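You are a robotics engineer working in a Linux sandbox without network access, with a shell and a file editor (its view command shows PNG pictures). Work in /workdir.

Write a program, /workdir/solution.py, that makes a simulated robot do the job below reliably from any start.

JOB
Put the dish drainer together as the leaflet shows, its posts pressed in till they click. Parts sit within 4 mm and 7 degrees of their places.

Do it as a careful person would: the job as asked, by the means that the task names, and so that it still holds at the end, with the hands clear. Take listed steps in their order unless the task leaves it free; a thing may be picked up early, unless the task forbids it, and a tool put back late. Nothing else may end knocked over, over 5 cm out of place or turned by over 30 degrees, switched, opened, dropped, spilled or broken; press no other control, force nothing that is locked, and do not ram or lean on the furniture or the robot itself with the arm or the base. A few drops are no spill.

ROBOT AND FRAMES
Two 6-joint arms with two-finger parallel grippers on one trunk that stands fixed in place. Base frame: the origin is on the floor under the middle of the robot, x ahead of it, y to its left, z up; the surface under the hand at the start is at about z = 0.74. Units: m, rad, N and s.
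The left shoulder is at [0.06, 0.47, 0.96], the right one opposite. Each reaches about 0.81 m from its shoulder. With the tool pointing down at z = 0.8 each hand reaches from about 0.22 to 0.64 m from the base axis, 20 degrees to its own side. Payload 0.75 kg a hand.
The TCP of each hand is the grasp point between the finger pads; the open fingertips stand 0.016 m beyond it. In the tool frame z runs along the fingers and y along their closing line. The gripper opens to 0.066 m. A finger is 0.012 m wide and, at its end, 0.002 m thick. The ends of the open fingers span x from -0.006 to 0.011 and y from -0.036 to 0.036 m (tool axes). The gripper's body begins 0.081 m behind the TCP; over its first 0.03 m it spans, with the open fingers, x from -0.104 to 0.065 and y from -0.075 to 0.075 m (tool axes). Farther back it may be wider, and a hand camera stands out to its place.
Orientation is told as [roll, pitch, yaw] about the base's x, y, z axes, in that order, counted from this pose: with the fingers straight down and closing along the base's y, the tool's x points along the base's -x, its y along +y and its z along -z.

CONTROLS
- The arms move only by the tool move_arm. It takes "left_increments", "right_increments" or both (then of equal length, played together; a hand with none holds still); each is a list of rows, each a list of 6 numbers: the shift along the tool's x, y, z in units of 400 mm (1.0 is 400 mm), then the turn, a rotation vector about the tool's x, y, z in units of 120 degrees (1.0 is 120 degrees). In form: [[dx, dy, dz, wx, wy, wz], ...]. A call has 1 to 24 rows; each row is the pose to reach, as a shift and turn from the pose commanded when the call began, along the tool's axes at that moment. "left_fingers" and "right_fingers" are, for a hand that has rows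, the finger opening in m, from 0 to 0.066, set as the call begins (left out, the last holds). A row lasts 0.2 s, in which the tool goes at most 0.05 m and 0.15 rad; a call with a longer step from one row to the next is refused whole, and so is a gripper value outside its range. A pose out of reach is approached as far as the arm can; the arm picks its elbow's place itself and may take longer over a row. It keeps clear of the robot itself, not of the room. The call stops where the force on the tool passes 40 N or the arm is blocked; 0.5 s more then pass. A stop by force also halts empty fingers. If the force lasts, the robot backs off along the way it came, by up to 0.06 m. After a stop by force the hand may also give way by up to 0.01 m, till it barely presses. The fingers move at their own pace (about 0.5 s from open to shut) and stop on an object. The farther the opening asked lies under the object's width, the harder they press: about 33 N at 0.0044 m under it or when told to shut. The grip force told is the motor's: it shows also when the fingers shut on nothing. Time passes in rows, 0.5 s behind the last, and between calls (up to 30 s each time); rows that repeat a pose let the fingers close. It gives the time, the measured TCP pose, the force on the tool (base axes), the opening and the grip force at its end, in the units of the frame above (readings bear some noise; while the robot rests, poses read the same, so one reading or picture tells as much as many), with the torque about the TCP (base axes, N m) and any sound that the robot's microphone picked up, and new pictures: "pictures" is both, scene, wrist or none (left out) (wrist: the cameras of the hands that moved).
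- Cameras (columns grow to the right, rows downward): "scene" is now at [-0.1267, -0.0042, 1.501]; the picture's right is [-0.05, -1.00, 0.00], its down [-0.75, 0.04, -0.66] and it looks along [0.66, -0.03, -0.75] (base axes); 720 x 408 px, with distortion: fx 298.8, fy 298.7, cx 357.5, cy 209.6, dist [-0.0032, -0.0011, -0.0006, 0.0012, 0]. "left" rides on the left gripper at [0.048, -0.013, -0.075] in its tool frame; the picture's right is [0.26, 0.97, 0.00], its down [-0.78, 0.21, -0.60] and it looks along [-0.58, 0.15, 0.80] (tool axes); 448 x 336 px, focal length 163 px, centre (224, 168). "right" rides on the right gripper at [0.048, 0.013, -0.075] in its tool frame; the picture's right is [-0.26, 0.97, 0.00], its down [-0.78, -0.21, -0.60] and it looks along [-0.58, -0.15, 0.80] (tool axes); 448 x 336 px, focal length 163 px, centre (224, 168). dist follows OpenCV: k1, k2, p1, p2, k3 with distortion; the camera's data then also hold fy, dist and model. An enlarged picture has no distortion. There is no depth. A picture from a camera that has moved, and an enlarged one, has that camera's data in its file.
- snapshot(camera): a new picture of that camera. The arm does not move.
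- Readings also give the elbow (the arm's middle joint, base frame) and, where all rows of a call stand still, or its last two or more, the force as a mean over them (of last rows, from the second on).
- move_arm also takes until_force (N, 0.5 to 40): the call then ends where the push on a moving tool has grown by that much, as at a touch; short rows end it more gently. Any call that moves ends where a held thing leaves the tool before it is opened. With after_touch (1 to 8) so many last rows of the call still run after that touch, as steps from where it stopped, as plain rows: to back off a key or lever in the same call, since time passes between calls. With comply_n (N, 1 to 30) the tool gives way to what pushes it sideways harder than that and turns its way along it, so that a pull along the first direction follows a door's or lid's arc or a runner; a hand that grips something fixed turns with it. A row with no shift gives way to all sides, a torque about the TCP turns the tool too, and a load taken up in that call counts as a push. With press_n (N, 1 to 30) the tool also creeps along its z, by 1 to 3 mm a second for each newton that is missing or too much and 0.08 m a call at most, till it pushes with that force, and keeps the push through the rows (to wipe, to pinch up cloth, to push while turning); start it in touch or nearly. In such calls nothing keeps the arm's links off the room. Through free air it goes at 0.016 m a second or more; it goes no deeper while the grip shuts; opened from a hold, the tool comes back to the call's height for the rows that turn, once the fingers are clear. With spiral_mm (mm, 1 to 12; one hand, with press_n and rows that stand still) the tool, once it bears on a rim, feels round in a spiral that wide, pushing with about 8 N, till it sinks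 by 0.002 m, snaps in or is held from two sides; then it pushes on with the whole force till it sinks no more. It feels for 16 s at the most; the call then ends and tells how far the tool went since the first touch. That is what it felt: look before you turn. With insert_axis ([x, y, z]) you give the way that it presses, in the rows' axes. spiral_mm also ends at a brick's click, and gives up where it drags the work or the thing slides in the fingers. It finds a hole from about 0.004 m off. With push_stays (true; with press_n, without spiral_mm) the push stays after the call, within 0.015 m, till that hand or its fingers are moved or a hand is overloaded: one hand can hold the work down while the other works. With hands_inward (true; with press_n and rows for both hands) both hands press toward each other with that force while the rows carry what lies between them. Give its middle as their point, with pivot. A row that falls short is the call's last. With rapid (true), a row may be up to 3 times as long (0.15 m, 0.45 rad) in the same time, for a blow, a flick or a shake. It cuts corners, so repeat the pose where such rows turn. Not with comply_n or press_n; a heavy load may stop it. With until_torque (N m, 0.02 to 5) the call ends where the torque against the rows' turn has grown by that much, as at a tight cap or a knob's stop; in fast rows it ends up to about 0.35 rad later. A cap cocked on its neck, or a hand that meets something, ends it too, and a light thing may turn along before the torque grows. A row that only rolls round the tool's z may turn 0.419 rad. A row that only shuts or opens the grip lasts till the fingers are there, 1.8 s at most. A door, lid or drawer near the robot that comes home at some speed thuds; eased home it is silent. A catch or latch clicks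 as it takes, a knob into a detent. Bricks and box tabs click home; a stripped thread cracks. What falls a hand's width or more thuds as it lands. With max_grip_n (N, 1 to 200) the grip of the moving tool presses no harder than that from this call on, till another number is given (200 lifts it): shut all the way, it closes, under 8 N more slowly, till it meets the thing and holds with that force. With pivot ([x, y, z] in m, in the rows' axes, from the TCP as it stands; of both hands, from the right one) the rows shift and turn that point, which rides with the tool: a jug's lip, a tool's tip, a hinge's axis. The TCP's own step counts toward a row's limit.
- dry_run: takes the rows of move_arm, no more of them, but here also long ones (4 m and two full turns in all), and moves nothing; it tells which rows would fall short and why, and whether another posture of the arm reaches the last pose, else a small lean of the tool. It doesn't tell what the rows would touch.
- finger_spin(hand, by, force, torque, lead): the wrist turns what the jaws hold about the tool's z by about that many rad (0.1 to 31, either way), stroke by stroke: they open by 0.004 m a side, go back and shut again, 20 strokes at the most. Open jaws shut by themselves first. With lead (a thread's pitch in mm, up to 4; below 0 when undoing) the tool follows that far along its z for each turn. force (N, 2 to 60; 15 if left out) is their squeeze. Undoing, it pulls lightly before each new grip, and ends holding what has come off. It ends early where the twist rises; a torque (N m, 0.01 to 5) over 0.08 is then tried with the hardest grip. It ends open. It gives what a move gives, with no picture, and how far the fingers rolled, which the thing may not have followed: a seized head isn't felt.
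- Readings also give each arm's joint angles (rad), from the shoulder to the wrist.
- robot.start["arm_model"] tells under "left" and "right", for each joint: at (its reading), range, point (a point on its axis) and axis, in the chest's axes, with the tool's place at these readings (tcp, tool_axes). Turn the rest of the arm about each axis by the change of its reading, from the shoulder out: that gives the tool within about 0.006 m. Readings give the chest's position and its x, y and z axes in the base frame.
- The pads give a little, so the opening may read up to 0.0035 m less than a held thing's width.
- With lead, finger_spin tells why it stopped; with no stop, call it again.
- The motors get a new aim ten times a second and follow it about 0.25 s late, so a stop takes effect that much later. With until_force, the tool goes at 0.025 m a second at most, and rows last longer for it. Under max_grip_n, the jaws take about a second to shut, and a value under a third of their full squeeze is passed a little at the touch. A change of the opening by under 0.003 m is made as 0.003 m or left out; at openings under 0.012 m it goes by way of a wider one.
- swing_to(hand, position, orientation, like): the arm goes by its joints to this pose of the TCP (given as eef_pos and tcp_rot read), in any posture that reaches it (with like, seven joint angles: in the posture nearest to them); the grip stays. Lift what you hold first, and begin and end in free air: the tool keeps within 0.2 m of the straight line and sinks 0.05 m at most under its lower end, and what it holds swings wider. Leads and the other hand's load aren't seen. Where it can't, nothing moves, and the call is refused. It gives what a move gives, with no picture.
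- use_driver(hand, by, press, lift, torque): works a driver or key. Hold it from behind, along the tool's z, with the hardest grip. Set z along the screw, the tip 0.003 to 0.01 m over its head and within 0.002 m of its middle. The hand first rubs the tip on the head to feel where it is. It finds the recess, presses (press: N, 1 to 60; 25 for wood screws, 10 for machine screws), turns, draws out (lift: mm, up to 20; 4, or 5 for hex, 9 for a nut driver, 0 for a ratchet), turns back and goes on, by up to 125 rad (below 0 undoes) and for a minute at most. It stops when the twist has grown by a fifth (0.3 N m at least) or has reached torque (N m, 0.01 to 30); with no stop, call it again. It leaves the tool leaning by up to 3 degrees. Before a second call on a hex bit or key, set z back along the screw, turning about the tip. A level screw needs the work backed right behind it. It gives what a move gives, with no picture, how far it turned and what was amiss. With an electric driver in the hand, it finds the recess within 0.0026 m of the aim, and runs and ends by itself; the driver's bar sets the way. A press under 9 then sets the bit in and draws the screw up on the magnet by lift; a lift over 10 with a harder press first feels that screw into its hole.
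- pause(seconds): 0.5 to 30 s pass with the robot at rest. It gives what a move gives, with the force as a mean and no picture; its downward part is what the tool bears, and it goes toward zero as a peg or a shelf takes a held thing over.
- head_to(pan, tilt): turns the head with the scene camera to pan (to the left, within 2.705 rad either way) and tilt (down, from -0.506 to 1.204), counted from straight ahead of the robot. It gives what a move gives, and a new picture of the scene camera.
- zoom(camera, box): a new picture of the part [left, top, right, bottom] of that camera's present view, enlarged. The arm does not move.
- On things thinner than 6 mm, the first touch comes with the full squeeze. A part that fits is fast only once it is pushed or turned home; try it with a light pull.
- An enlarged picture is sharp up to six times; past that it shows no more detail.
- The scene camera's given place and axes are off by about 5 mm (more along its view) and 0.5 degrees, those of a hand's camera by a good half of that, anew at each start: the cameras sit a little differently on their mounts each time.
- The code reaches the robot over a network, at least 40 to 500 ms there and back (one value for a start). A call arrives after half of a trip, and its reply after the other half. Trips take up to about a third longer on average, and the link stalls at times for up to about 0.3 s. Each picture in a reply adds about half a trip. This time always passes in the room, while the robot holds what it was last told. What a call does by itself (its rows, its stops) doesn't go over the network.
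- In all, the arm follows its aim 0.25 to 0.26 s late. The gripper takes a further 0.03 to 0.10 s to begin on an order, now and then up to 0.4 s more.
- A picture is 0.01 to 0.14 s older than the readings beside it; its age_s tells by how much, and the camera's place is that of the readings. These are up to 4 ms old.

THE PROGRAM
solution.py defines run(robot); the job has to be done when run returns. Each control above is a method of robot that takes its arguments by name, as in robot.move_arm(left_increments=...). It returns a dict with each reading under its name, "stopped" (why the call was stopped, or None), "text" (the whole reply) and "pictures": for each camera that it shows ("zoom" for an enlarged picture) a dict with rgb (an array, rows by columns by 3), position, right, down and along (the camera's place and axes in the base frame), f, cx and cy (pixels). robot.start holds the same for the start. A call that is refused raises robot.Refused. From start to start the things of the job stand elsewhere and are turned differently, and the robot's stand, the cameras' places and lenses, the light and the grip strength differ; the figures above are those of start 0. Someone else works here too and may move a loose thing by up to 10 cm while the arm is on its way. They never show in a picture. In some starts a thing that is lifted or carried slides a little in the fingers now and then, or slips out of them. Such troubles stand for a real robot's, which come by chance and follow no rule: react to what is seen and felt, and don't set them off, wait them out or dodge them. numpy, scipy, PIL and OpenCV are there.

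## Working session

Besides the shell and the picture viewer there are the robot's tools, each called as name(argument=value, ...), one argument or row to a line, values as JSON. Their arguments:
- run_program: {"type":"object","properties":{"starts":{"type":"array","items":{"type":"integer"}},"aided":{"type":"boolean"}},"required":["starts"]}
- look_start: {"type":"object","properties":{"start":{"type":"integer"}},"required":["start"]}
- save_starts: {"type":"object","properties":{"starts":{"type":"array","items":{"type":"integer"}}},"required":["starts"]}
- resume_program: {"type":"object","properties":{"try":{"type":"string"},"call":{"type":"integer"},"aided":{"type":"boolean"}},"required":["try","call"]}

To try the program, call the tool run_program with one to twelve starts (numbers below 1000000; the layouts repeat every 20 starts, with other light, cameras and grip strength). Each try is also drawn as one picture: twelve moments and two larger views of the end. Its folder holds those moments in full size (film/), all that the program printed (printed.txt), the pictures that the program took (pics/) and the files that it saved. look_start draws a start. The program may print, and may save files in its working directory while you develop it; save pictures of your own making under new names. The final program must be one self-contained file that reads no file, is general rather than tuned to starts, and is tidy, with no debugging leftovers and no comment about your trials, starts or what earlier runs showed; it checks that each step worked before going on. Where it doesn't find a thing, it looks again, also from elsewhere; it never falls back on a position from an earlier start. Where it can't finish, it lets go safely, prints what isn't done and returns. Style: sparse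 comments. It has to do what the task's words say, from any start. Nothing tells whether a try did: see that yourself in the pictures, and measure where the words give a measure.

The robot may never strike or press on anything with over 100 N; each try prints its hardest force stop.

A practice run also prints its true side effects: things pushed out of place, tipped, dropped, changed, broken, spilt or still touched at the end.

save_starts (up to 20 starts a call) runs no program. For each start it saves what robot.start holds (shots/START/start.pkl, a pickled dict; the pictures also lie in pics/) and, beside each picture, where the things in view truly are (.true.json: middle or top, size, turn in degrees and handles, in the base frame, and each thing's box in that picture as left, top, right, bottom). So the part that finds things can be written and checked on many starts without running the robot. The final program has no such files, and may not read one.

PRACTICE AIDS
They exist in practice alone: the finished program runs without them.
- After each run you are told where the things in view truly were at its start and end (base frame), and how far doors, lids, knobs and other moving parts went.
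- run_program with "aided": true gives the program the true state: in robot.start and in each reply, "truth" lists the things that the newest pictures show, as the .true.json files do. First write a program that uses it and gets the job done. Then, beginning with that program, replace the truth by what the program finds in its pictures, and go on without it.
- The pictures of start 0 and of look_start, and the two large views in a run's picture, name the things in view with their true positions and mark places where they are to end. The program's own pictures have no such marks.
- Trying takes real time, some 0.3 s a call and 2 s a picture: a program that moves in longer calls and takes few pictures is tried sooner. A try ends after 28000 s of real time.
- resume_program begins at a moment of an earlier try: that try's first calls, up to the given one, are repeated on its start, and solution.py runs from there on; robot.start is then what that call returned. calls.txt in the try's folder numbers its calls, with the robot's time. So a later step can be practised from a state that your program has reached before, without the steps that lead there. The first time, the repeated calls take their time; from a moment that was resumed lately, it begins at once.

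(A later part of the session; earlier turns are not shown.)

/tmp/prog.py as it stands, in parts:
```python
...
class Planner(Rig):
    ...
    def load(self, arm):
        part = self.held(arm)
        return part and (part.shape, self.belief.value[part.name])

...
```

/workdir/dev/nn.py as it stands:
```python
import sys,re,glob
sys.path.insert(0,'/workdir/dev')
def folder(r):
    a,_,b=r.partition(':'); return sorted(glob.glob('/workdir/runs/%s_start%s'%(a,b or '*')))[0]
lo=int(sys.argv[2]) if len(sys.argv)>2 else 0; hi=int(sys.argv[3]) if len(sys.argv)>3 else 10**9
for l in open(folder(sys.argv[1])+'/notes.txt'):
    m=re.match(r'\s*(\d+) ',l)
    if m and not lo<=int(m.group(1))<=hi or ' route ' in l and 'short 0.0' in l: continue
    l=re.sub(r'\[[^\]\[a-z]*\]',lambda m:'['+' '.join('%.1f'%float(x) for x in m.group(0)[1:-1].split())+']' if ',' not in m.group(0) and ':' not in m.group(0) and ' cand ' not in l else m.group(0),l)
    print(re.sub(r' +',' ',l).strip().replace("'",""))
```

run_program(
  starts=[101,102,103,106,108,112,116,120],
)

```text
start 101: the program ran to its end; ended at 1255 s after 969 calls; force stops 0; side effects: none; picture: runs/033_start101/film.png
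truly, at the start (base frame, m): drainer base middle [0.423, 0.022, 0.753], turned -88.0 degrees; plate hoop middle [0.42, 0.427, 0.794], turned -92.0 degrees; plate hoop middle [0.419, 0.391, 0.794], turned -92.0 degrees; plate hoop middle [0.418, 0.355, 0.794], turned -92.0 degrees; plate hoop middle [0.416, 0.319, 0.794], turned -92.0 degrees; plate hoop middle [0.415, 0.284, 0.794], turned -92.0 degrees; plate hoop middle [0.414, 0.248, 0.794], turned -92.0 degrees; teal cutlery cup middle [0.347, -0.397, 0.79], turned 109.0 degrees; cup divider middle [0.413, -0.219, 0.8], turned -91.0 degrees; cup divider middle [0.361, -0.218, 0.8], turned -91.0 degrees; yellow sponge dish middle [0.412, -0.304, 0.763], turned -91.0 degrees; teal glass post middle [0.518, -0.223, 0.807], turned -91.0 degrees; teal glass post middle [0.518, -0.279, 0.807], turned -91.0 degrees; teal glass post middle [0.517, -0.335, 0.807], turned -91.0 degrees; teal glass post middle [0.516, -0.391, 0.807], turned -91.0 degrees; hoop board middle [0.417, 0.337, 0.758], turned -92.0 degrees
truly, at the end (base frame, m): drainer base middle [0.421, 0.022, 0.753], turned -88.0 degrees; plate hoop middle [0.384, 0.163, 0.792], turned -88.0 degrees; plate hoop middle [0.385, 0.133, 0.792], turned -88.0 degrees; plate hoop middle [0.386, 0.103, 0.792], turned 92.0 degrees; plate hoop middle [0.387, 0.074, 0.792], turned 92.0 degrees; plate hoop middle [0.388, 0.043, 0.792], turned 93.0 degrees; plate hoop middle [0.39, 0.014, 0.792], turned 92.0 degrees; teal cutlery cup middle [0.395, -0.104, 0.788], turned 92.0 degrees; cup divider middle [0.412, -0.104, 0.802], turned 92.0 degrees; cup divider middle [0.378, -0.105, 0.802], turned 92.0 degrees; yellow sponge dish middle [0.392, -0.035, 0.761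], turned -88.0 degrees; teal glass post middle [0.49, 0.151, 0.806], turned 10.0 degrees; teal glass post middle [0.493, 0.067, 0.806], turned 34.0 degrees; teal glass post middle [0.497, -0.017, 0.806], turned 85.0 degrees; teal glass post middle [0.5, -0.101, 0.806], turned -46.0 degrees; hoop board middle [0.421, 0.337, 0.758], turned -92.0 degrees
  94 PLACED hoop 1 [ 0.41 -0.03  0.14]
 152 PLACED hoop 2 [0.25 0.01 0.1 ]
 219 PLACED hoop 3 [ 0.32 -0.16  1.89]
 279 PLACED hoop 4 [ 0.21 -0.06  0.35]
 337 PLACED hoop 5 [0.13 0.01 0.04]
 368 TROUBLE the hoop 6 has turned in the fingers
 396 TROUBLE the hoop 6 has slipped out of the fingers
 450 PLACED sponge dish [ 1.16 -0.03  0.33]
 465 TROUBLE the cutlery cup has slipped out of the fingers
 474 FOUND cutlery cup [ 0.33 -0.39  0.75] [-0.21 -0.09 90.4 ]
 522 PLACED cutlery cup [ 0.86 -0.56  0.43]
 583 PLACED divider 2 [ 0.25 -0.25  0.34]
 643 PLACED divider 1 [0.5  0.02 0.01]
 704 PLACED post 1 [0.18 0.66 0.73]
 766 PLACED post 1 [0.74 0.22 0.41]
 830 PLACED post 2 [ 0.3  -0.06  0.11]
 894 PLACED post 3 [ 0.09 -0.08  0.31]
 949 PLACED post 4 [ 0.31 -0.16  0.32]
The dish drainer is put together.
 969 cpu 102 calls 970

start 102: the program ran to its end; ended at 1132 s after 861 calls; force stops 0; side effects: none; picture: runs/033_start102/film.png
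truly, at the start (base frame, m): drainer base middle [0.414, -0.002, 0.753], turned -91.0 degrees; plate hoop middle [0.384, 0.428, 0.794], turned -98.0 degrees; plate hoop middle [0.379, 0.392, 0.794], turned -98.0 degrees; plate hoop middle [0.373, 0.356, 0.794], turned -98.0 degrees; plate hoop middle [0.368, 0.321, 0.794], turned -98.0 degrees; plate hoop middle [0.363, 0.285, 0.794], turned -98.0 degrees; plate hoop middle [0.358, 0.25, 0.794], turned -98.0 degrees; teal cutlery cup middle [0.271, -0.286, 0.786], turned -176.0 degrees; cup divider middle [0.395, -0.22, 0.8], turned -91.0 degrees; cup divider middle [0.343, -0.219, 0.8], turned -91.0 degrees; yellow sponge dish middle [0.418, -0.352, 0.763], turned -169.0 degrees; teal glass post middle [0.5, -0.225, 0.807], turned -91.0 degrees; teal glass post middle [0.498, -0.281, 0.807], turned -91.0 degrees; teal glass post middle [0.497, -0.337, 0.807], turned -91.0 degrees; teal glass post middle [0.496, -0.393, 0.807], turned -91.0 degrees; hoop board middle [0.371, 0.339, 0.758], turned -98.0 degrees
truly, at the end (base frame, m): drainer base middle [0.412, -0.004, 0.753], turned -91.0 degrees; plate hoop middle [0.383, 0.139, 0.792], turned -91.0 degrees; plate hoop middle [0.382, 0.109, 0.792], turned 89.0 degrees; plate hoop middle [0.382, 0.08, 0.792], turned 89.0 degrees; plate hoop middle [0.381, 0.049, 0.792], turned 89.0 degrees; plate hoop middle [0.381, 0.02, 0.792], turned 89.0 degrees; plate hoop middle [0.38, -0.01, 0.792], turned 89.0 degrees; teal cutlery cup middle [0.377, -0.128, 0.788], turned 89.0 degrees; cup divider middle [0.394, -0.129, 0.802], turned -91.0 degrees; cup divider middle [0.361, -0.128, 0.802], turned 89.0 degrees; yellow sponge dish middle [0.379, -0.059, 0.761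], turned 89.0 degrees; teal glass post middle [0.488, 0.12, 0.806], turned 49.0 degrees; teal glass post middle [0.487, 0.036, 0.806], turned 58.0 degrees; teal glass post middle [0.485, -0.047, 0.806], turned 149.0 degrees; teal glass post middle [0.484, -0.131, 0.806], turned 138.0 degrees; hoop board middle [0.373, 0.34, 0.758], turned -98.0 degrees
  91 PLACED hoop 1 [ 0.26 -0.01  0.24]
 154 PLACED hoop 2 [ 0.24 -0.15  0.21]
 216 PLACED hoop 3 [0.75 0.11 1.35]
 277 PLACED hoop 4 [ 1.   -0.01  0.32]
 337 PLACED hoop 5 [ 0.98 -0.03  1.48]
 395 PLACED hoop 6 [0.49 0.03 0.14]
 441 PLACED sponge dish [0.69 0.17 0.22]
 488 PLACED cutlery cup [0.58 0.1  0.35]
 545 PLACED divider 2 [ 0.28 -0.01  0.08]
 606 PLACED divider 1 [0.55 0.02 0.35]
 667 PLACED post 1 [0.76 0.11 0.15]
 725 PLACED post 2 [0.54 0.23 0.17]
 783 PLACED post 3 [0.11 0.08 0.01]
 842 PLACED post 4 [0.84 0.26 0.44]
The dish drainer is put together.
 861 cpu 79 calls 862

start 103: the program ran to its end; ended at 1333 s after 860 calls; force stops 0; side effects: none; picture: runs/033_start103/film.png
truly, at the start (base frame, m): drainer base middle [0.372, 0.004, 0.753], turned -91.0 degrees; plate hoop middle [0.387, 0.421, 0.794], turned -96.0 degrees; plate hoop middle [0.382, 0.385, 0.794], turned -96.0 degrees; plate hoop middle [0.378, 0.35, 0.794], turned -96.0 degrees; plate hoop middle [0.374, 0.314, 0.794], turned -96.0 degrees; plate hoop middle [0.37, 0.278, 0.794], turned -96.0 degrees; plate hoop middle [0.366, 0.242, 0.794], turned -96.0 degrees; teal cutlery cup middle [0.318, -0.397, 0.79], turned -19.0 degrees; cup divider middle [0.357, -0.219, 0.8], turned -93.0 degrees; cup divider middle [0.305, -0.217, 0.8], turned -93.0 degrees; yellow sponge dish middle [0.353, -0.304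, 0.763], turned -93.0 degrees; teal glass post middle [0.462, -0.227, 0.807], turned -93.0 degrees; teal glass post middle [0.459, -0.283, 0.807], turned -93.0 degrees; teal glass post middle [0.457, -0.339, 0.807], turned -93.0 degrees; teal glass post middle [0.455, -0.394, 0.807], turned -93.0 degrees; post board middle [0.373, -0.308, 0.754], turned -93.0 degrees
truly, at the end (base frame, m): drainer base middle [0.372, 0.003, 0.753], turned -91.0 degrees; plate hoop middle [0.342, 0.146, 0.792], turned 89.0 degrees; plate hoop middle [0.341, 0.116, 0.792], turned -90.0 degrees; plate hoop middle [0.341, 0.086, 0.792], turned -91.0 degrees; plate hoop middle [0.341, 0.056, 0.792], turned 89.0 degrees; plate hoop middle [0.341, 0.026, 0.792], turned 90.0 degrees; plate hoop middle [0.34, -0.004, 0.792], turned -90.0 degrees; teal cutlery cup middle [0.338, -0.121, 0.788], turned 89.0 degrees; cup divider middle [0.355, -0.121, 0.802], turned 89.0 degrees; cup divider middle [0.322, -0.12, 0.802], turned 89.0 degrees; yellow sponge dish middle [0.339, -0.053, 0.761], turned -91.0 degrees; teal glass post middle [0.447, 0.128, 0.806], turned 41.0 degrees; teal glass post middle [0.446, 0.044, 0.806], turned 99.0 degrees; teal glass post middle [0.446, -0.04, 0.806], turned 139.0 degrees; teal glass post middle [0.445, -0.124, 0.806], turned -50.0 degrees; hoop board middle [0.38, 0.332, 0.758], turned -97.0 degrees
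  94 PLACED hoop 1 [ 0.23 -0.03  0.39]
 154 PLACED hoop 2 [0.58 0.07 0.19]
 218 PLACED hoop 3 [ 0.11 -0.18  0.17]
 275 PLACED hoop 4 [0.08 0.12 0.26]
 334 PLACED hoop 5 [0.19 0.   0.22]
 392 PLACED hoop 6 [ 0.56 -0.03  0.38]
 441 PLACED sponge dish [ 0.51 -0.52  0.29]
 489 PLACED cutlery cup [ 0.13 -0.16  0.1 ]
 550 PLACED divider 2 [0.67 0.39 0.18]
 610 PLACED divider 1 [0.42 0.14 0.22]
 668 PLACED post 1 [ 0.47 -0.4   0.04]
 729 PLACED post 2 [0.17 0.16 0.1 ]
 786 PLACED post 3 [0.2  0.3  0.04]
 840 PLACED post 4 [0.16 0.1  0.44]
The dish drainer is put together.
 860 cpu 76 calls 861

start 106: the program ran to its end; ended at 769 s after 493 calls; force stops 0; side effects: none; picture: runs/033_start106/film.png
truly, at the start (base frame, m): drainer base middle [0.396, 0.013, 0.753], turned -98.0 degrees; plate hoop middle [0.389, 0.428, 0.794], turned -95.0 degrees; plate hoop middle [0.385, 0.393, 0.794], turned -95.0 degrees; plate hoop middle [0.382, 0.357, 0.794], turned -95.0 degrees; plate hoop middle [0.379, 0.321, 0.794], turned -95.0 degrees; plate hoop middle [0.375, 0.285, 0.794], turned -95.0 degrees; plate hoop middle [0.372, 0.249, 0.794], turned -95.0 degrees; teal cutlery cup middle [0.324, -0.37, 0.79], turned 1.0 degrees; cup divider middle [0.401, -0.241, 0.8], turned -85.0 degrees; cup divider middle [0.349, -0.245, 0.8], turned -85.0 degrees; yellow sponge dish middle [0.446, -0.421, 0.763], turned 8.0 degrees; teal glass post middle [0.506, -0.235, 0.807], turned -85.0 degrees; teal glass post middle [0.511, -0.291, 0.807], turned -85.0 degrees; teal glass post middle [0.515, -0.347, 0.807], turned -85.0 degrees; teal glass post middle [0.519, -0.403, 0.807], turned -85.0 degrees; hoop board middle [0.38, 0.339, 0.758], turned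 -95.0 degrees
truly, at the end (base frame, m): drainer base middle [0.396, 0.013, 0.753], turned -98.0 degrees; plate hoop middle [0.384, 0.159, 0.792], turned 82.0 degrees; plate hoop middle [0.38, 0.13, 0.792], turned 82.0 degrees; plate hoop middle [0.376, 0.098, 0.792], turned 82.0 degrees; plate hoop middle [0.372, 0.07, 0.792], turned 82.0 degrees; plate hoop middle [0.368, 0.04, 0.792], turned 82.0 degrees; plate hoop middle [0.363, 0.011, 0.792], turned -98.0 degrees; teal cutlery cup middle [0.333, -0.377, 0.79], turned 11.0 degrees; cup divider middle [0.401, -0.241, 0.8], turned -85.0 degrees; cup divider middle [0.349, -0.245, 0.8], turned -85.0 degrees; yellow sponge dish middle [0.356, -0.038, 0.761], turned -98.0 degrees; teal glass post middle [0.506, -0.235, 0.807], turned -85.0 degrees; teal glass post middle [0.511, -0.291, 0.807], turned -85.0 degrees; teal glass post middle [0.515, -0.347, 0.807], turned -85.0 degrees; teal glass post middle [0.519, -0.403, 0.807], turned -85.0 degrees; hoop board middle [0.383, 0.338, 0.758], turned -95.0 degrees
  93 PLACED hoop 1 [0.39 0.05 0.73]
 152 PLACED hoop 2 [ 0.59 -0.19  0.09]
 215 PLACED hoop 3 [ 0.29 -0.17  0.14]
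 276 PLACED hoop 4 [0.82 0.1  1.55]
 337 PLACED hoop 5 [ 0.46 -0.03  0.27]
 394 PLACED hoop 6 [ 0.14 -0.05  0.19]
 443 PLACED sponge dish [ 0.56 -0.65  0.18]
 458 TROUBLE the cutlery cup has slipped out of the fingers
 467 FOUND cutlery cup [ 0.34 -0.38  0.83] [-179.1   -16.88   -0.14]
 468 TROUBLE no hand can bring the cutlery cup to its place
 473 TROUBLE no hand can bring the cutlery cup to its place
 478 TROUBLE no hand can bring the cutlery cup to its place
 483 TROUBLE no hand can bring the cutlery cup to its place
 488 TROUBLE no hand can bring the cutlery cup to its place
 493 TROUBLE no hand can bring the cutlery cup to its place
Stopped: no hand can bring the cutlery cup to its place.
Not done: cutlery cup, divider 1, divider 2, post 1, post 2, post 3, post 4.
 493 cpu 75 calls 494

start 108: the program ran to its end; ended at 1396 s after 946 calls; force stops 0; side effects: none; picture: runs/033_start108/film.png
truly, at the start (base frame, m): drainer base middle [0.421, 0.016, 0.753], turned -84.0 degrees; plate hoop middle [0.417, 0.429, 0.794], turned -96.0 degrees; plate hoop middle [0.413, 0.393, 0.794], turned -96.0 degrees; plate hoop middle [0.41, 0.358, 0.794], turned -96.0 degrees; plate hoop middle [0.406, 0.322, 0.794], turned -96.0 degrees; plate hoop middle [0.402, 0.286, 0.794], turned -96.0 degrees; plate hoop middle [0.399, 0.25, 0.794], turned -96.0 degrees; teal cutlery cup middle [0.29, -0.378, 0.787], turned 170.0 degrees; cup divider middle [0.403, -0.244, 0.8], turned -89.0 degrees; cup divider middle [0.351, -0.244, 0.8], turned -89.0 degrees; yellow sponge dish middle [0.423, -0.434, 0.763], turned -142.0 degrees; teal glass post middle [0.508, -0.245, 0.807], turned -89.0 degrees; teal glass post middle [0.509, -0.301,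 0.807], turned -89.0 degrees; teal glass post middle [0.51, -0.357, 0.807], turned -89.0 degrees; teal glass post middle [0.51, -0.413, 0.807], turned -89.0 degrees; post board middle [0.424, -0.331, 0.754], turned -89.0 degrees
truly, at the end (base frame, m): drainer base middle [0.42, 0.014, 0.753], turned -84.0 degrees; plate hoop middle [0.375, 0.152, 0.792], turned -84.0 degrees; plate hoop middle [0.378, 0.124, 0.792], turned -84.0 degrees; plate hoop middle [0.38, 0.094, 0.792], turned -84.0 degrees; plate hoop middle [0.383, 0.064, 0.792], turned 96.0 degrees; plate hoop middle [0.386, 0.034, 0.792], turned 96.0 degrees; plate hoop middle [0.389, 0.004, 0.792], turned 96.0 degrees; teal cutlery cup middle [0.401, -0.112, 0.788], turned 96.0 degrees; cup divider middle [0.418, -0.111, 0.802], turned 96.0 degrees; cup divider middle [0.384, -0.113, 0.802], turned -84.0 degrees; yellow sponge dish middle [0.394, -0.044, 0.761], turned 96.0 degrees; teal glass post middle [0.482, 0.147, 0.806], turned 53.0 degrees; teal glass post middle [0.49, 0.063, 0.806], turned 55.0 degrees; teal glass post middle [0.498, -0.02, 0.806], turned 125.0 degrees; teal glass post middle [0.506, -0.104, 0.806], turned -65.0 degrees; hoop board middle [0.412, 0.338, 0.758], turned -96.0 degrees
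  94 PLACED hoop 1 [1.34 0.02 0.66]
 155 PLACED hoop 2 [ 0.21 -0.13  0.14]
 217 PLACED hoop 3 [ 0.14 -0.19  0.03]
 272 PLACED hoop 4 [0.45 0.04 0.24]
 334 PLACED hoop 5 [ 0.24 -0.01  0.03]
 394 PLACED hoop 6 [ 0.29 -0.03  2.06]
 443 PLACED sponge dish [ 0.64 -0.5   0.32]
 490 PLACED cutlery cup [ 0.72 -0.42  0.34]
 549 PLACED divider 2 [ 0.22 -0.02  0.26]
 609 PLACED divider 1 [0.36 0.06 0.19]
 658 PLACED post 1 [0.08 0.49 0.4 ]
 744 PLACED post 1 [0.46 0.5  0.41]
 811 PLACED post 2 [ 0.56 -0.01  0.28]
 874 PLACED post 3 [0.5  0.09 0.12]
 927 PLACED post 4 [0.31 0.14 0.42]
The dish drainer is put together.
 946 cpu 80 calls 947

start 112: the program ran to its end; ended at 1335 s after 924 calls; force stops 0; side effects: none; picture: runs/033_start112/film.png
truly, at the start (base frame, m): drainer base middle [0.442, 0.025, 0.753], turned -92.0 degrees; plate hoop middle [0.405, 0.422, 0.794], turned -88.0 degrees; plate hoop middle [0.406, 0.386, 0.794], turned -88.0 degrees; plate hoop middle [0.407, 0.35, 0.794], turned -88.0 degrees; plate hoop middle [0.408, 0.314, 0.794], turned -88.0 degrees; plate hoop middle [0.409, 0.278, 0.794], turned -88.0 degrees; plate hoop middle [0.41, 0.242, 0.794], turned -88.0 degrees; teal cutlery cup middle [0.352, -0.425, 0.79], turned 143.0 degrees; cup divider middle [0.402, -0.214, 0.8], turned -86.0 degrees; cup divider middle [0.35, -0.218, 0.8], turned -86.0 degrees; yellow sponge dish middle [0.409, -0.299, 0.763], turned -86.0 degrees; teal glass post middle [0.507, -0.209, 0.807], turned -86.0 degrees; teal glass post middle [0.511, -0.265, 0.807], turned -86.0 degrees; teal glass post middle [0.516, -0.321, 0.807], turned -86.0 degrees; teal glass post middle [0.52, -0.377, 0.807], turned -86.0 degrees; hoop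 board middle [0.408, 0.332, 0.758], turned -88.0 degrees
truly, at the end (base frame, m): drainer base middle [0.442, 0.025, 0.753], turned -92.0 degrees; plate hoop middle [0.414, 0.169, 0.792], turned -92.0 degrees; plate hoop middle [0.414, 0.138, 0.792], turned 88.0 degrees; plate hoop middle [0.413, 0.109, 0.792], turned 88.0 degrees; plate hoop middle [0.412, 0.079, 0.792], turned 88.0 degrees; plate hoop middle [0.411, 0.049, 0.792], turned 89.0 degrees; plate hoop middle [0.41, 0.019, 0.792], turned 88.0 degrees; teal cutlery cup middle [0.406, -0.099, 0.788], turned 88.0 degrees; cup divider middle [0.423, -0.099, 0.802], turned -92.0 degrees; cup divider middle [0.389, -0.098, 0.802], turned -91.0 degrees; yellow sponge dish middle [0.408, -0.03, 0.761], turned -92.0 degrees; teal glass post middle [0.52, 0.149, 0.806], turned -122.0 degrees; teal glass post middle [0.517, 0.065, 0.806], turned 39.0 degrees; teal glass post middle [0.515, -0.019, 0.806], turned 88.0 degrees; teal glass post middle [0.512, -0.103, 0.806], turned -81.0 degrees; hoop board middle [0.409, 0.332, 0.758], turned -88.0 degrees
  92 PLACED hoop 1 [0.71 0.01 0.14]
 153 PLACED hoop 2 [ 0.39 -0.09  0.12]
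 214 PLACED hoop 3 [0.41 0.01 0.05]
 276 PLACED hoop 4 [0.75 0.04 0.19]
 333 PLACED hoop 5 [ 0.93 -0.13  0.5 ]
 392 PLACED hoop 6 [0.23 0.04 0.33]
 442 PLACED sponge dish [ 1.11 -0.72  1.49]
 487 PLACED cutlery cup [ 0.99 -0.27  0.68]
 545 PLACED divider 2 [0.24 0.22 0.31]
 600 PLACED divider 1 [ 0.08 -0.04  0.17]
 656 PLACED post 1 [0.23 0.25 0.19]
 716 PLACED post 1 [ 0.34 -0.23  0.22]
 778 PLACED post 2 [ 0.13 -0.07  0.07]
 841 PLACED post 3 [ 0.21 -0.05  0.21]
 904 PLACED post 4 [0.37 0.38 0.47]
The dish drainer is put together.
 924 cpu 84 calls 925

start 116: the program ran to its end; ended at 1256 s after 940 calls; force stops 0; side effects: none; picture: runs/033_start116/film.png
truly, at the start (base frame, m): drainer base middle [0.396, 0.1, 0.753], turned -90.0 degrees; plate hoop middle [0.41, 0.525, 0.794], turned -90.0 degrees; plate hoop middle [0.41, 0.489, 0.794], turned -90.0 degrees; plate hoop middle [0.41, 0.453, 0.794], turned -90.0 degrees; plate hoop middle [0.41, 0.417, 0.794], turned -90.0 degrees; plate hoop middle [0.41, 0.381, 0.794], turned -90.0 degrees; plate hoop middle [0.41, 0.345, 0.794], turned -90.0 degrees; teal cutlery cup middle [0.338, -0.333, 0.79], turned 118.0 degrees; cup divider middle [0.405, -0.128, 0.8], turned -89.0 degrees; cup divider middle [0.353, -0.129, 0.8], turned -89.0 degrees; yellow sponge dish middle [0.449, -0.333, 0.763], turned 164.0 degrees; teal glass post middle [0.51, -0.128, 0.807], turned -89.0 degrees; teal glass post middle [0.511, -0.184, 0.807], turned -89.0 degrees; teal glass post middle [0.512, -0.24, 0.807], turned -89.0 degrees; teal glass post middle [0.514, -0.296, 0.807], turned -89.0 degrees; hoop board middle [0.41, 0.435, 0.758], turned -90.0 degrees
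truly, at the end (base frame, m): drainer base middle [0.395, 0.098, 0.753], turned -90.0 degrees; plate hoop middle [0.364, 0.242, 0.792], turned 89.0 degrees; plate hoop middle [0.364, 0.212, 0.792], turned 90.0 degrees; plate hoop middle [0.364, 0.182, 0.792], turned -90.0 degrees; plate hoop middle [0.364, 0.152, 0.792], turned -90.0 degrees; plate hoop middle [0.364, 0.122, 0.792], turned 90.0 degrees; plate hoop middle [0.363, 0.092, 0.792], turned 89.0 degrees; teal cutlery cup middle [0.363, -0.026, 0.788], turned 90.0 degrees; cup divider middle [0.38, -0.026, 0.802], turned 90.0 degrees; cup divider middle [0.346, -0.026, 0.802], turned 90.0 degrees; yellow sponge dish middle [0.363, 0.043, 0.761], turned 89.0 degrees; teal glass post middle [0.47, 0.224, 0.806], turned -19.0 degrees; teal glass post middle [0.47, 0.14, 0.806], turned 33.0 degrees; teal glass post middle [0.469, 0.056, 0.806], turned 40.0 degrees; teal glass post middle [0.468, -0.028, 0.806], turned -59.0 degrees; hoop board middle [0.409, 0.435, 0.758], turned -90.0 degrees
  94 PLACED hoop 1 [ 0.55 -0.05  0.16]
 156 PLACED hoop 2 [0.12 0.03 0.18]
 217 PLACED hoop 3 [0.6  0.04 0.29]
 277 PLACED hoop 4 [0.14 0.1  0.13]
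 337 PLACED hoop 5 [0.68 0.07 1.89]
 397 PLACED hoop 6 [ 0.64 -0.07  0.19]
 444 PLACED sponge dish [0.67 0.03 0.43]
 485 PLACED cutlery cup [ 0.21 -0.19  0.43]
 545 PLACED divider 2 [0.27 0.35 0.31]
 605 PLACED divider 1 [0.5  0.33 0.17]
 660 PLACED post 1 [0.2  0.71 0.21]
 717 PLACED post 1 [0.32 0.39 0.3 ]
 780 PLACED post 2 [0.7  0.15 0.23]
 841 PLACED post 3 [0.06 0.1  0.08]
 896 PLACED post 4 [0.14 0.34 0.31]
The dish drainer is put together.
 940 cpu 87 calls 941

start 120: the program ran to its end; ended at 1179 s after 975 calls; force stops 0; side effects: none; picture: runs/033_start120/film.png
truly, at the start (base frame, m): drainer base middle [0.516, 0.033, 0.753], turned -90.0 degrees; plate hoop middle [0.51, 0.425, 0.794], turned -90.0 degrees; plate hoop middle [0.51, 0.389, 0.794], turned -90.0 degrees; plate hoop middle [0.51, 0.353, 0.794], turned -90.0 degrees; plate hoop middle [0.51, 0.317, 0.794], turned -90.0 degrees; plate hoop middle [0.51, 0.281, 0.794], turned -90.0 degrees; plate hoop middle [0.51, 0.245, 0.794], turned -90.0 degrees; teal cutlery cup middle [0.494, -0.403, 0.789], turned 165.0 degrees; cup divider middle [0.487, -0.183, 0.8], turned -90.0 degrees; cup divider middle [0.435, -0.183, 0.8], turned -90.0 degrees; yellow sponge dish middle [0.488, -0.268, 0.763], turned -90.0 degrees; teal glass post middle [0.592, -0.185, 0.807], turned -90.0 degrees; teal glass post middle [0.592, -0.241, 0.807], turned -90.0 degrees; teal glass post middle [0.593, -0.297, 0.807], turned -90.0 degrees; teal glass post middle [0.593, -0.353, 0.807], turned -90.0 degrees; folded teal t-shirt middle [0.505, -0.755, 0.771], turned -89.0 degrees
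truly, at the end (base frame, m): drainer base middle [0.515, 0.033, 0.753], turned -91.0 degrees; plate hoop middle [0.485, 0.176, 0.792], turned -91.0 degrees; plate hoop middle [0.485, 0.146, 0.792], turned -91.0 degrees; plate hoop middle [0.484, 0.116, 0.792], turned -91.0 degrees; plate hoop middle [0.484, 0.086, 0.792], turned -91.0 degrees; plate hoop middle [0.484, 0.056, 0.792], turned -91.0 degrees; plate hoop middle [0.484, 0.026, 0.792], turned -91.0 degrees; teal cutlery cup middle [0.482, -0.091, 0.788], turned 89.0 degrees; cup divider middle [0.499, -0.092, 0.802], turned -91.0 degrees; cup divider middle [0.465, -0.091, 0.802], turned -91.0 degrees; yellow sponge dish middle [0.483, -0.023, 0.761], turned -91.0 degrees; teal glass post middle [0.591, 0.158, 0.806], turned -9.0 degrees; teal glass post middle [0.59, 0.074, 0.806], turned 20.0 degrees; teal glass post middle [0.589, -0.01, 0.806], turned 11.0 degrees; teal glass post middle [0.588, -0.094, 0.806], turned -85.0 degrees; hoop board middle [0.507, 0.335, 0.758], turned -90.0 degrees
  86 PLACED hoop 1 [ 0.25 -0.05  0.27]
 146 PLACED hoop 2 [ 0.61 -0.03  0.46]
 204 PLACED hoop 3 [ 0.32 -0.05  0.07]
 261 PLACED hoop 4 [ 0.17 -0.    0.06]
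 322 PLACED hoop 5 [0.23 0.07 0.05]
 383 PLACED hoop 6 [ 1.02 -0.03  1.8 ]
 433 PLACED sponge dish [ 1.07 -0.16  0.24]
 439 TROUBLE the cutlery cup is not where it was
 453 FOUND cutlery cup [ 0.44 -0.49  0.73] [ -0.4    0.21 173.09]
 496 PLACED cutlery cup [ 0.96 -0.04  0.5 ]
 554 PLACED divider 2 [0.76 0.12 0.29]
 610 PLACED divider 1 [0.32 0.23 0.33]
 666 PLACED post 1 [0.19 0.43 0.14]
 726 PLACED post 1 [ 0.12 -0.07  0.15]
 779 PLACED post 2 [0.14 0.59 0.17]
 838 PLACED post 2 [0.17 0.   0.12]
 898 PLACED post 3 [ 0.17 -0.31  0.25]
 956 PLACED post 4 [ 0.35 -0.1   0.36]
The dish drainer is put together.
 975 cpu 88 calls 976
```

```bash
cd /workdir/dev; python nn.py 033:106 443 475; echo; python nn.py 033:101 338 480
```

```text
443 see sponge dish [scene, right] 0 s0.86 n300 x1.2
443 PLACED sponge dish [0.6 -0.7 0.2]
443 FETCH cutlery cup right 0.00 lean 0 [0.0 -3.0 66.0]
446 watch cutlery cup s0.91 n302 x0.5
449 see cutlery cup [right, scene] 0 s0.93 n498 x2.9
456 grip 55.1 [0.8 0.3 -1.2] [-0.1 -0.0 0.1]
457 DELIVER cutlery cup 0.00 True
458 TEXT stopped in row 8 (right hand): the held thing left the tool; the commanded pose is now the measured one [heard: thud]
458 TROUBLE the cutlery cup has slipped out of the fingers
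461 see base [scene] 0 s0.71 n400 x0.5
462 see hoop board [scene] 0 s0.79 n351 x0.9
463 see post board [scene] 0 s0.73 n236 x0.9
466 cand cutlery cup 0.60 [ 0.34 -0.38 0.82] -87 s0.91 n219 x0.5
466 cand cutlery cup 0.58 [ 0.34 -0.38 0.82] 85 s0.92 n219 x0.7
466 cand cutlery cup 0.56 [ 0.34 -0.38 0.74] 11 s0.91 n321 x0.7
466 cand cutlery cup 0.44 [ 0.34 -0.06 0.76] -88 s0.56 n156 x3.5
466 cand cutlery cup 0.44 [ 0.37 -0.06 0.8 ] -10 s0.61 n285 x0.9
466 cand cutlery cup 0.44 [ 0.32 -0.06 0.77] -105 s0.35 n189 x2.1
467 see cutlery cup [scene] 0 s0.92 n222 x0.1
467 FOUND cutlery cup [0.3 -0.4 0.8] [-179.1 -16.9 -0.1]
468 TROUBLE no hand can bring the cutlery cup to its place
469 see base [scene] 0 s0.70 n402 x0.3
470 see hoop board [scene] 0 s0.81 n351 x0.4
471 see post board [scene] 0 s0.82 n207 x1.0
472 see cutlery cup [scene] 0 s0.92 n222 x0.1
473 TROUBLE no hand can bring the cutlery cup to its place
474 see base [scene] 0 s0.70 n403 x0.4
475 see hoop board [scene] 0 s0.83 n351 x0.8

340 see hoop board [scene] 0 s0.77 n346 x0.8
340 see hoop 6 [left, scene] 0 s0.80 n193 x0.7
347 grip 4.6 [0.0 0.3 0.0] [0.0 -0.2 -0.1]
348 draw h 0.0 [0.0 0.0] [0.0 0.0 0.0] [0.6 0.0 1.2] [-1.8 -23.3 2.0 0.6 -1.9 -0.8]
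349 draw h 2.5 [1.5 -0.1] [0.1 -0.3 0.1] [-0.1 -0.1 -3.3] [-0.9 -44.5 -9.8 -1.2 1.4 3.2]
350 draw h 5.2 [1.2 -0.5] [-0.1 -0.3 0.1] [-1.1 0.2 -3.6] [-1.1 -48.0 -9.7 0.3 1.7 2.1]
351 draw h 10.7 [-0.9 -0.1] [0.0 0.3 0.1] [1.2 -0.3 -3.1] [-1.3 -43.0 -10.6 0.7 4.4 2.4]
352 draw h 14.6 [-0.3 0.4] [0.1 0.1 0.0] [-0.6 -0.2 -2.8] [-1.6 -43.5 -10.0 -0.5 4.0 2.7]
354 see hoop board [left, scene] 0 s0.76 n402 x1.8
354 host moved [2.5 0.1 0.4] [0.0 0.0 -0.5]
355 draw h 19.4 [0.3 0.3] [0.1 0.1 -0.0] [-0.5 0.1 -2.8] [-1.4 -40.3 -12.5 -1.3 4.2 2.9]
356 draw h 22.8 [1.0 0.2] [0.1 -0.0 0.0] [-0.5 0.1 -3.4] [-1.4 -39.9 -15.5 -2.2 5.7 3.7]
357 draw h 27.4 [-0.3 0.2] [0.1 0.1 -0.1] [-0.8 -0.5 -3.2] [-0.6 -39.5 -13.7 -3.5 5.0 3.6]
358 draw h 31.6 [-0.5 -0.3] [0.0 0.1 -0.0] [-0.4 -0.2 -2.9] [-0.1 -39.4 -13.0 -2.6 5.0 3.7]
359 draw h 35.7 [-0.7 -0.9] [-0.0 0.2 -0.0] [-0.4 0.3 -3.1] [1.1 -37.9 -14.2 -1.4 7.6 4.5]
361 see hoop board [left, scene] 0 s0.77 n419 x1.7
361 host moved [2.5 0.2 0.5] [0.0 0.0 -0.5]
362 DELIVER hoop 6 1.38 True
364 watch base s0.76 n422 x0.4
368 see base [left, scene, right] 0 s0.76 n400 x0.8
368 see hoop 6 [left, scene, right] 0 s0.59 n319 x1.9
368 see hoop 6 [left, scene, right] 1 s0.65 n352 x2.4
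368 see hoop 6 [left, scene, right] 2 s0.62 n345 x2.3
368 standing [15.6 24.5 10.4]
368 TROUBLE the hoop 6 has turned in the fingers
371 see base [scene] 0 s0.74 n427 x0.6
372 see hoop board [scene] 0 s0.78 n351 x2.2
373 see post board [scene] 0 s0.73 n203 x1.5
374 see cutlery cup [scene] 0 s0.94 n315 x0.4
375 see sponge dish [scene] 0 s0.74 n262 x0.2
375 DELIVER hoop 6 0.02 True
380 see base [left, scene, right] 0 s0.74 n452 x1.1
380 see hoop 6 [left, scene, right] 0 s0.58 n377 x2.0
380 see hoop 6 [left, scene, right] 1 s0.63 n349 x2.1
380 see hoop 6 [left, scene, right] 2 s0.81 n362 x3.0
380 standing [5.6 30.0 8.1]
383 feed over 8.5 off 0.8 [0.3 0.7] [0.6 -0.4 0.0] [5.3 -3.7 -1.5] [3.3 -49.8 7.1 -4.9 -6.8 2.5]
384 feed over 6.7 off 0.7 [0.7 -0.1] [0.3 -0.3 -0.1] [1.3 -0.7 1.1] [1.7 -4.9 3.3 -2.2 -4.8 -1.1]
385 feed over 4.3 off 1.1 [1.1 0.0] [0.2 -0.4 -0.0] [1.0 -0.8 0.9] [0.8 -8.2 5.3 -2.3 -7.1 -2.4]
386 feed over 2.4 off 0.6 [0.6 0.2] [0.2 -0.3 -0.1] [0.8 -0.5 1.1] [0.4 -8.4 5.2 -2.2 -6.1 -3.3]
387 feed over -0.0 off 0.6 [0.4 0.3] [0.2 -0.3 -0.1] [1.0 -0.6 1.2] [0.4 -10.0 4.8 -3.0 -4.5 -3.5]
388 feed over -0.8 off 0.5 [0.3 0.2] [0.2 -0.3 -0.1] [1.6 -1.1 1.0] [0.7 -9.0 5.5 -3.6 -6.4 -3.9]
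389 feed over -3.2 off 1.7 [0.1 -1.7] [-0.1 -0.3 0.1] [-0.0 0.0 1.3] [1.2 -10.0 4.3 0.5 -7.4 -2.6]
390 feed over -5.4 off 1.5 [0.0 -1.4] [-0.2 -0.3 0.1] [-0.4 0.0 1.1] [0.2 -12.7 6.7 3.7 -9.5 -5.1]
393 see base [left, scene, right] 0 s0.72 n424 x1.1
393 see hoop 6 [left, scene, right] 0 s0.82 n322 x1.4
393 standing [0.4 12.4 0.6]
394 sink h 11.6 [0.2 0.1] [0.7 -0.1 -0.1] [0.3 -0.3 -1.8]
395 sink h 4.1 [1.1 -0.2] [0.5 -0.4 -0.1] [-1.4 1.3 0.6]
396 TEXT stopped in row 4 (left hand): the held thing left the tool; the commanded pose is now the measured one []
396 TROUBLE the hoop 6 has slipped out of the fingers
399 see base [scene] 0 s0.71 n427 x0.8
400 see hoop board [scene] 0 s0.79 n351 x0.4
401 see post board [scene] 0 s0.75 n203 x1.4
402 see cutlery cup [scene] 0 s0.95 n315 x0.3
403 see sponge dish [scene] 0 s0.75 n262 x0.1
404 see hoop 6 [scene] 0 s0.83 n130 x0.2
404 FETCH sponge dish right 0.30 lean 1 [3.0 40.5 26.0]
408 see sponge dish [right, scene] 0 s0.82 n444 x4.5
416 grip 1.9 [-1.4 -0.0 -1.5] [-0.1 0.1 -0.1]
417 DELIVER sponge dish 0.00 True
419 watch base s0.71 n314 x0.5
423 see base [right, scene, left] 0 s0.74 n385 x2.3
423 see sponge dish [right, scene, left] 0 s0.72 n298 x3.6
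423 see sponge dish [right, scene, left] 1 s0.73 n300 x1.7
423 see sponge dish [right, scene, left] 2 s0.74 n300 x1.3
423 standing [2.3 26.0 0.7]
424 feed over 9.1 off 0.3 [0.0 -0.2] [-0.4 -0.1 -0.1] [-0.4 1.5 0.9] [1.4 0.5 -4.7 5.6 1.9 4.3]
425 feed over 5.6 off 0.9 [0.5 0.7] [-0.1 -0.3 -0.1] [-1.1 -1.3 1.1] [1.6 -3.4 -4.0 5.6 -4.8 5.1]
426 feed over 3.1 off 1.8 [1.2 1.3] [-0.0 -0.4 -0.1] [-1.9 -2.2 1.1] [1.4 -4.3 -6.0 4.9 -6.4 5.9]
427 feed over 3.2 off 1.3 [-0.9 -0.8] [-0.6 0.1 0.3] [0.8 0.6 1.2] [1.1 -2.8 -4.2 7.5 -0.4 -2.0]
428 feed over 2.6 off 1.6 [-1.2 -0.9] [-0.7 0.2 0.3] [1.0 1.3 1.5] [1.4 -0.5 -5.6 7.6 3.5 -3.1]
429 feed over -0.8 off 0.7 [-0.3 0.5] [-0.3 0.0 0.3] [-1.5 -2.2 1.0] [1.1 -3.5 -6.1 9.7 2.6 -5.6]
430 feed over -1.3 off 0.5 [-0.0 0.4] [-0.3 -0.1 0.3] [-1.6 -2.4 1.8] [1.1 -2.0 -5.4 9.5 -5.5 -7.0]
431 feed over -2.5 off 0.9 [-0.2 -0.9] [-0.6 -0.0 -0.0] [0.1 -0.7 1.5] [1.1 -1.2 -5.9 7.5 -1.4 -2.3]
432 feed over -2.9 off 1.0 [-0.4 -0.9] [-0.6 0.1 -0.0] [0.4 0.3 2.0] [0.6 1.1 -6.7 8.8 -0.1 -3.2]
433 feed over -3.9 off 1.2 [-0.5 -1.1] [-0.7 0.2 -0.1] [0.9 1.4 1.3] [0.8 3.0 -8.6 8.1 4.0 -2.4]
434 feed over -8.0 off 0.7 [0.7 0.3] [-0.3 -0.1 -0.1] [-2.3 -3.0 1.0] [0.5 -1.9 -8.0 7.3 2.0 -1.8]
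437 see base [right, scene, left] 0 s0.78 n345 x1.3
437 see sponge dish [right, scene, left] 0 s0.86 n258 x1.2
437 standing [0.4 3.8 0.7]
438 sink h 3.8 [0.2 -0.1] [-0.6 0.3 -0.4] [2.5 3.7 -1.6]
439 sink h 3.8 [0.2 -0.1] [-0.6 0.3 -0.4] [-2.0 -2.4 0.7]
440 sink h 2.0 [0.6 0.2] [-0.5 0.3 -0.1] [-3.0 -2.4 1.8]
441 sink h 1.4 [0.5 0.2] [-0.4 0.3 -0.1] [-2.5 -3.5 3.2]
442 sink h 1.0 [-0.0 -1.1] [-0.1 -0.0 -0.2] [-4.9 -7.0 5.7]
450 see sponge dish [scene, right] 0 s0.86 n359 x1.7
450 PLACED sponge dish [1.2 -0.0 0.3]
450 FETCH cutlery cup right 0.00 lean 0 [0.0 -3.0 66.0]
452 watch cutlery cup s0.93 n292 x0.6
455 see cutlery cup [right, scene] 0 s0.91 n488 x4.4
462 grip 55.1 [-0.5 0.3 0.0] [0.1 0.0 0.2]
464 DELIVER cutlery cup 0.00 True
465 TEXT stopped in row 8 (right hand): the held thing left the tool; the commanded pose is now the measured one [heard: thud]
465 TROUBLE the cutlery cup has slipped out of the fingers
468 see base [scene] 0 s0.75 n400 x0.8
469 see hoop board [scene] 0 s0.81 n351 x0.2
470 see post board [scene] 0 s0.63 n233 x1.5
473 cand cutlery cup 0.54 [ 0.33 -0.4 0.82] -177 s0.81 n219 x1.0
473 cand cutlery cup 0.53 [ 0.33 -0.39 0.74] 90 s0.90 n319 x0.9
473 cand cutlery cup 0.53 [ 0.33 -0.4 0.82] 3 s0.81 n219 x1.0
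473 cand cutlery cup 0.37 [0.44 0.08 0.77] 97 s0.28 n171 x1.8
473 cand cutlery cup 0.35 [ 0.45 -0.06 0.77] -102 s0.35 n208 x2.5
473 cand cutlery cup 0.35 [ 0.41 -0.06 0.77] -82 s0.58 n276 x2.4
474 see cutlery cup [scene] 0 s0.95 n320 x0.3
474 FOUND cutlery cup [0.3 -0.4 0.8] [-0.2 -0.1 90.4]
474 FETCH cutlery cup right 0.00 lean 0 [0.0 -3.0 66.0]
479 see cutlery cup [right, scene] 0 s0.95 n496 x3.6
```

View /workdir/runs/033_start106/film.png

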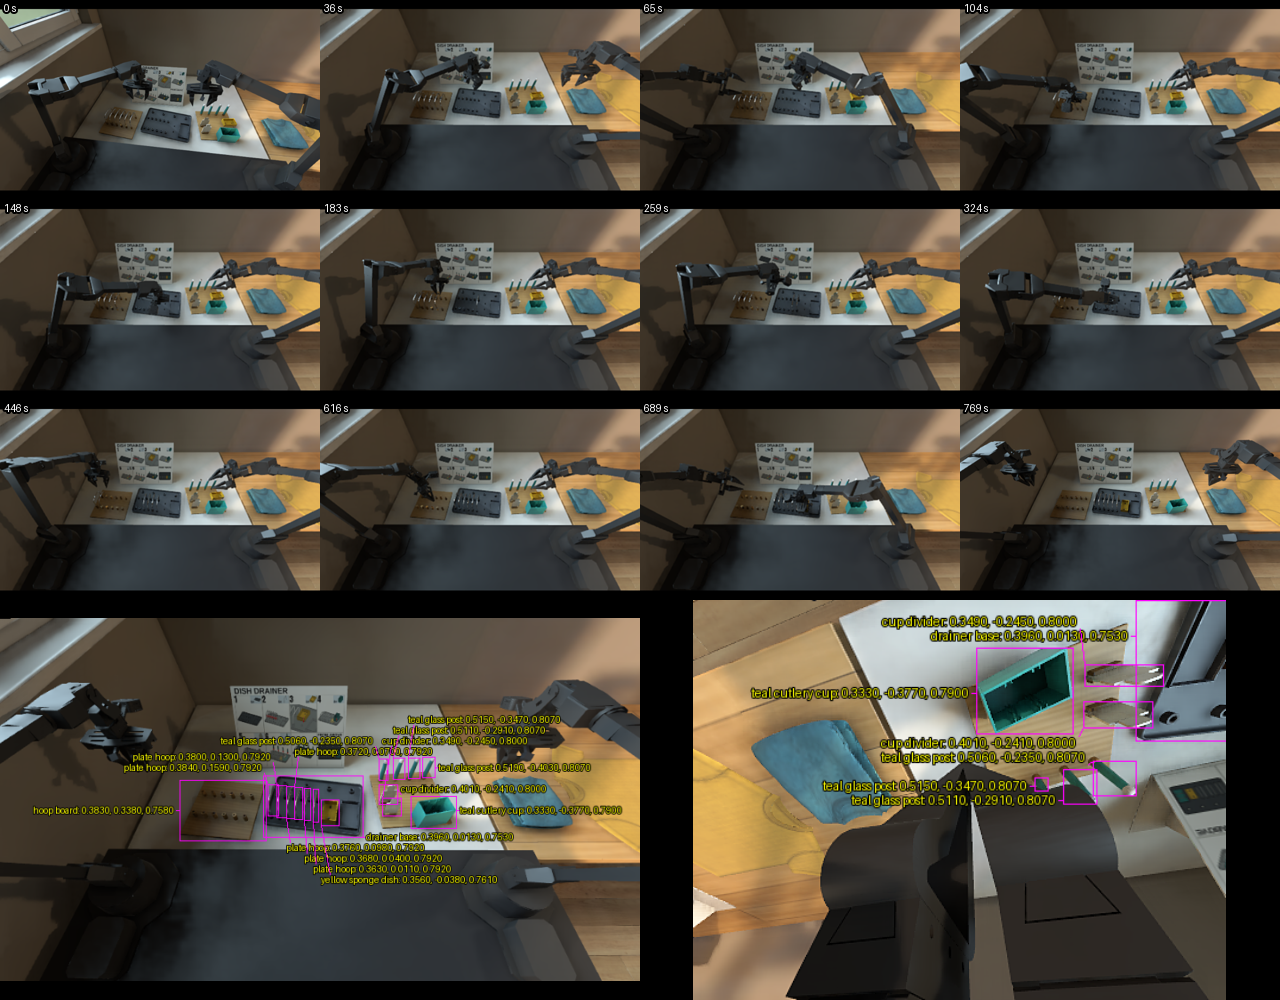

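```bash
cd /workdir/dev; cat > /tmp/q.py <<'E'
from off import *
for run,rg in (('033:106',range(455,460)),('033:101',range(461,467)),('033:101',range(394,398)),('033:102',range(452,458))):
    L=load(run); print(run)
    for i in rg:
        n,k,r,v=L[i]
        if n!='move_arm': continue
        s='left' if 'left_increments' in k else 'right'
        print(i,s,len(k[s+'_increments']),k.get(s+'_fingers'),np.array(r[s+'_eef_pos']),r[s+'_grip_width'],r[s+'_grasp_force'],r[s+'_ft_force'],r['stopped'],r.get('heard'))
E
python /tmp/q.py 2>&1 || PYTHONPATH=. python /tmp/q.py
```

```text
Traceback (most recent call last):
  File "/tmp/q.py", line 1, in <module>
    from off import *
ModuleNotFoundError: No module named 'off'Traceback (most recent call last):
  File "/tmp/q.py", line 1, in <module>
    from off import *
  File "/workdir/dev/off.py", line 2, in <module>
    import pickle,glob,sys,numpy as np,cv2,time
ModuleNotFoundError: No module named 'cv2'
```

```bash
cd /workdir/dev; cp /tmp/q.py q.py; python q.py
```

```text
033:106
455 right 3 None [ 0.32 -0.37  0.82] 0.0661 0.1 [1.3, 0.2, 2.1] None None
456 right 6 0.0 [ 0.32 -0.37  0.82] 0.0551 26.6 [-0.7, -1.3, 7.1] None None
457 right 4 None [ 0.32 -0.37  0.83] 0.0551 27.0 [0.0, 0.5, -3.9] None None
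458 right 24 None [ 0.32 -0.37  0.94] 0.0 21.0 [-1.2, -0.4, -1.5] stopped in row 8 (right hand): the held thing left the tool; the commanded pose is now the measured one thud
459 left 16 None [0.32 0.46 1.02] 0.0217 0.0 [0.8, -0.3, -2.6] None None
033:101
461 right 3 None [ 0.35 -0.4   0.82] 0.0656 0.0 [1.6, 0.2, 1.3] None None
462 right 6 0.0 [ 0.35 -0.4   0.82] 0.0551 29.1 [1.4, -0.3, 9.9] None None
463 right 4 None [ 0.35 -0.4   0.82] 0.0551 28.7 [-1.3, 0.0, -5.4] None None
464 right 2 None [ 0.35 -0.4   0.83] 0.0551 28.7 [-0.4, -0.2, -5.0] None None
465 right 18 None [ 0.37 -0.37  0.94] 0.0 23.1 [-1.5, -0.6, -0.6] stopped in row 8 (right hand): the held thing left the tool; the commanded pose is now the measured one thud
466 left 16 None [0.32 0.47 1.02] 0.0 22.8 [-0.8, 0.1, -2.9] None None
033:101
394 left 2 None [0.43 0.17 0.85] 0.0046 29.2 [0.3, -0.3, -1.8] None None
395 left 5 None [0.43 0.17 0.85] 0.0043 28.8 [-0.9, 1.8, 0.0] None None
396 left 4 None [0.43 0.17 0.84] 0.0 22.7 [-1.4, 0.2, 0.3] stopped in row 4 (left hand): the held thing left the tool; the commanded pose is now the measured one None
397 left 15 None [0.32 0.47 1.02] 0.0 22.3 [4.3, -0.9, 1.0] None None
033:102
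452 right 3 None [ 0.27 -0.28  0.82] 0.0659 0.1 [0.2, 1.6, 2.6] None None
453 right 3 None [ 0.27 -0.28  0.81] 0.0659 0.0 [-0.3, 1.1, 2.8] None None
454 right 6 0.0 [ 0.27 -0.28  0.81] 0.0552 33.5 [0.3, -0.1, 8.1] None None
455 right 4 None [ 0.27 -0.28  0.82] 0.0552 33.2 [-0.5, 0.7, -3.5] None None
456 right 24 None [ 0.3  -0.24  0.95] 0.055 32.5 [-2.6, -3.0, -2.6] None None
457 right 24 None [ 0.37 -0.14  0.94] 0.055 33.3 [-3.6, -3.9, -1.2] None None
```

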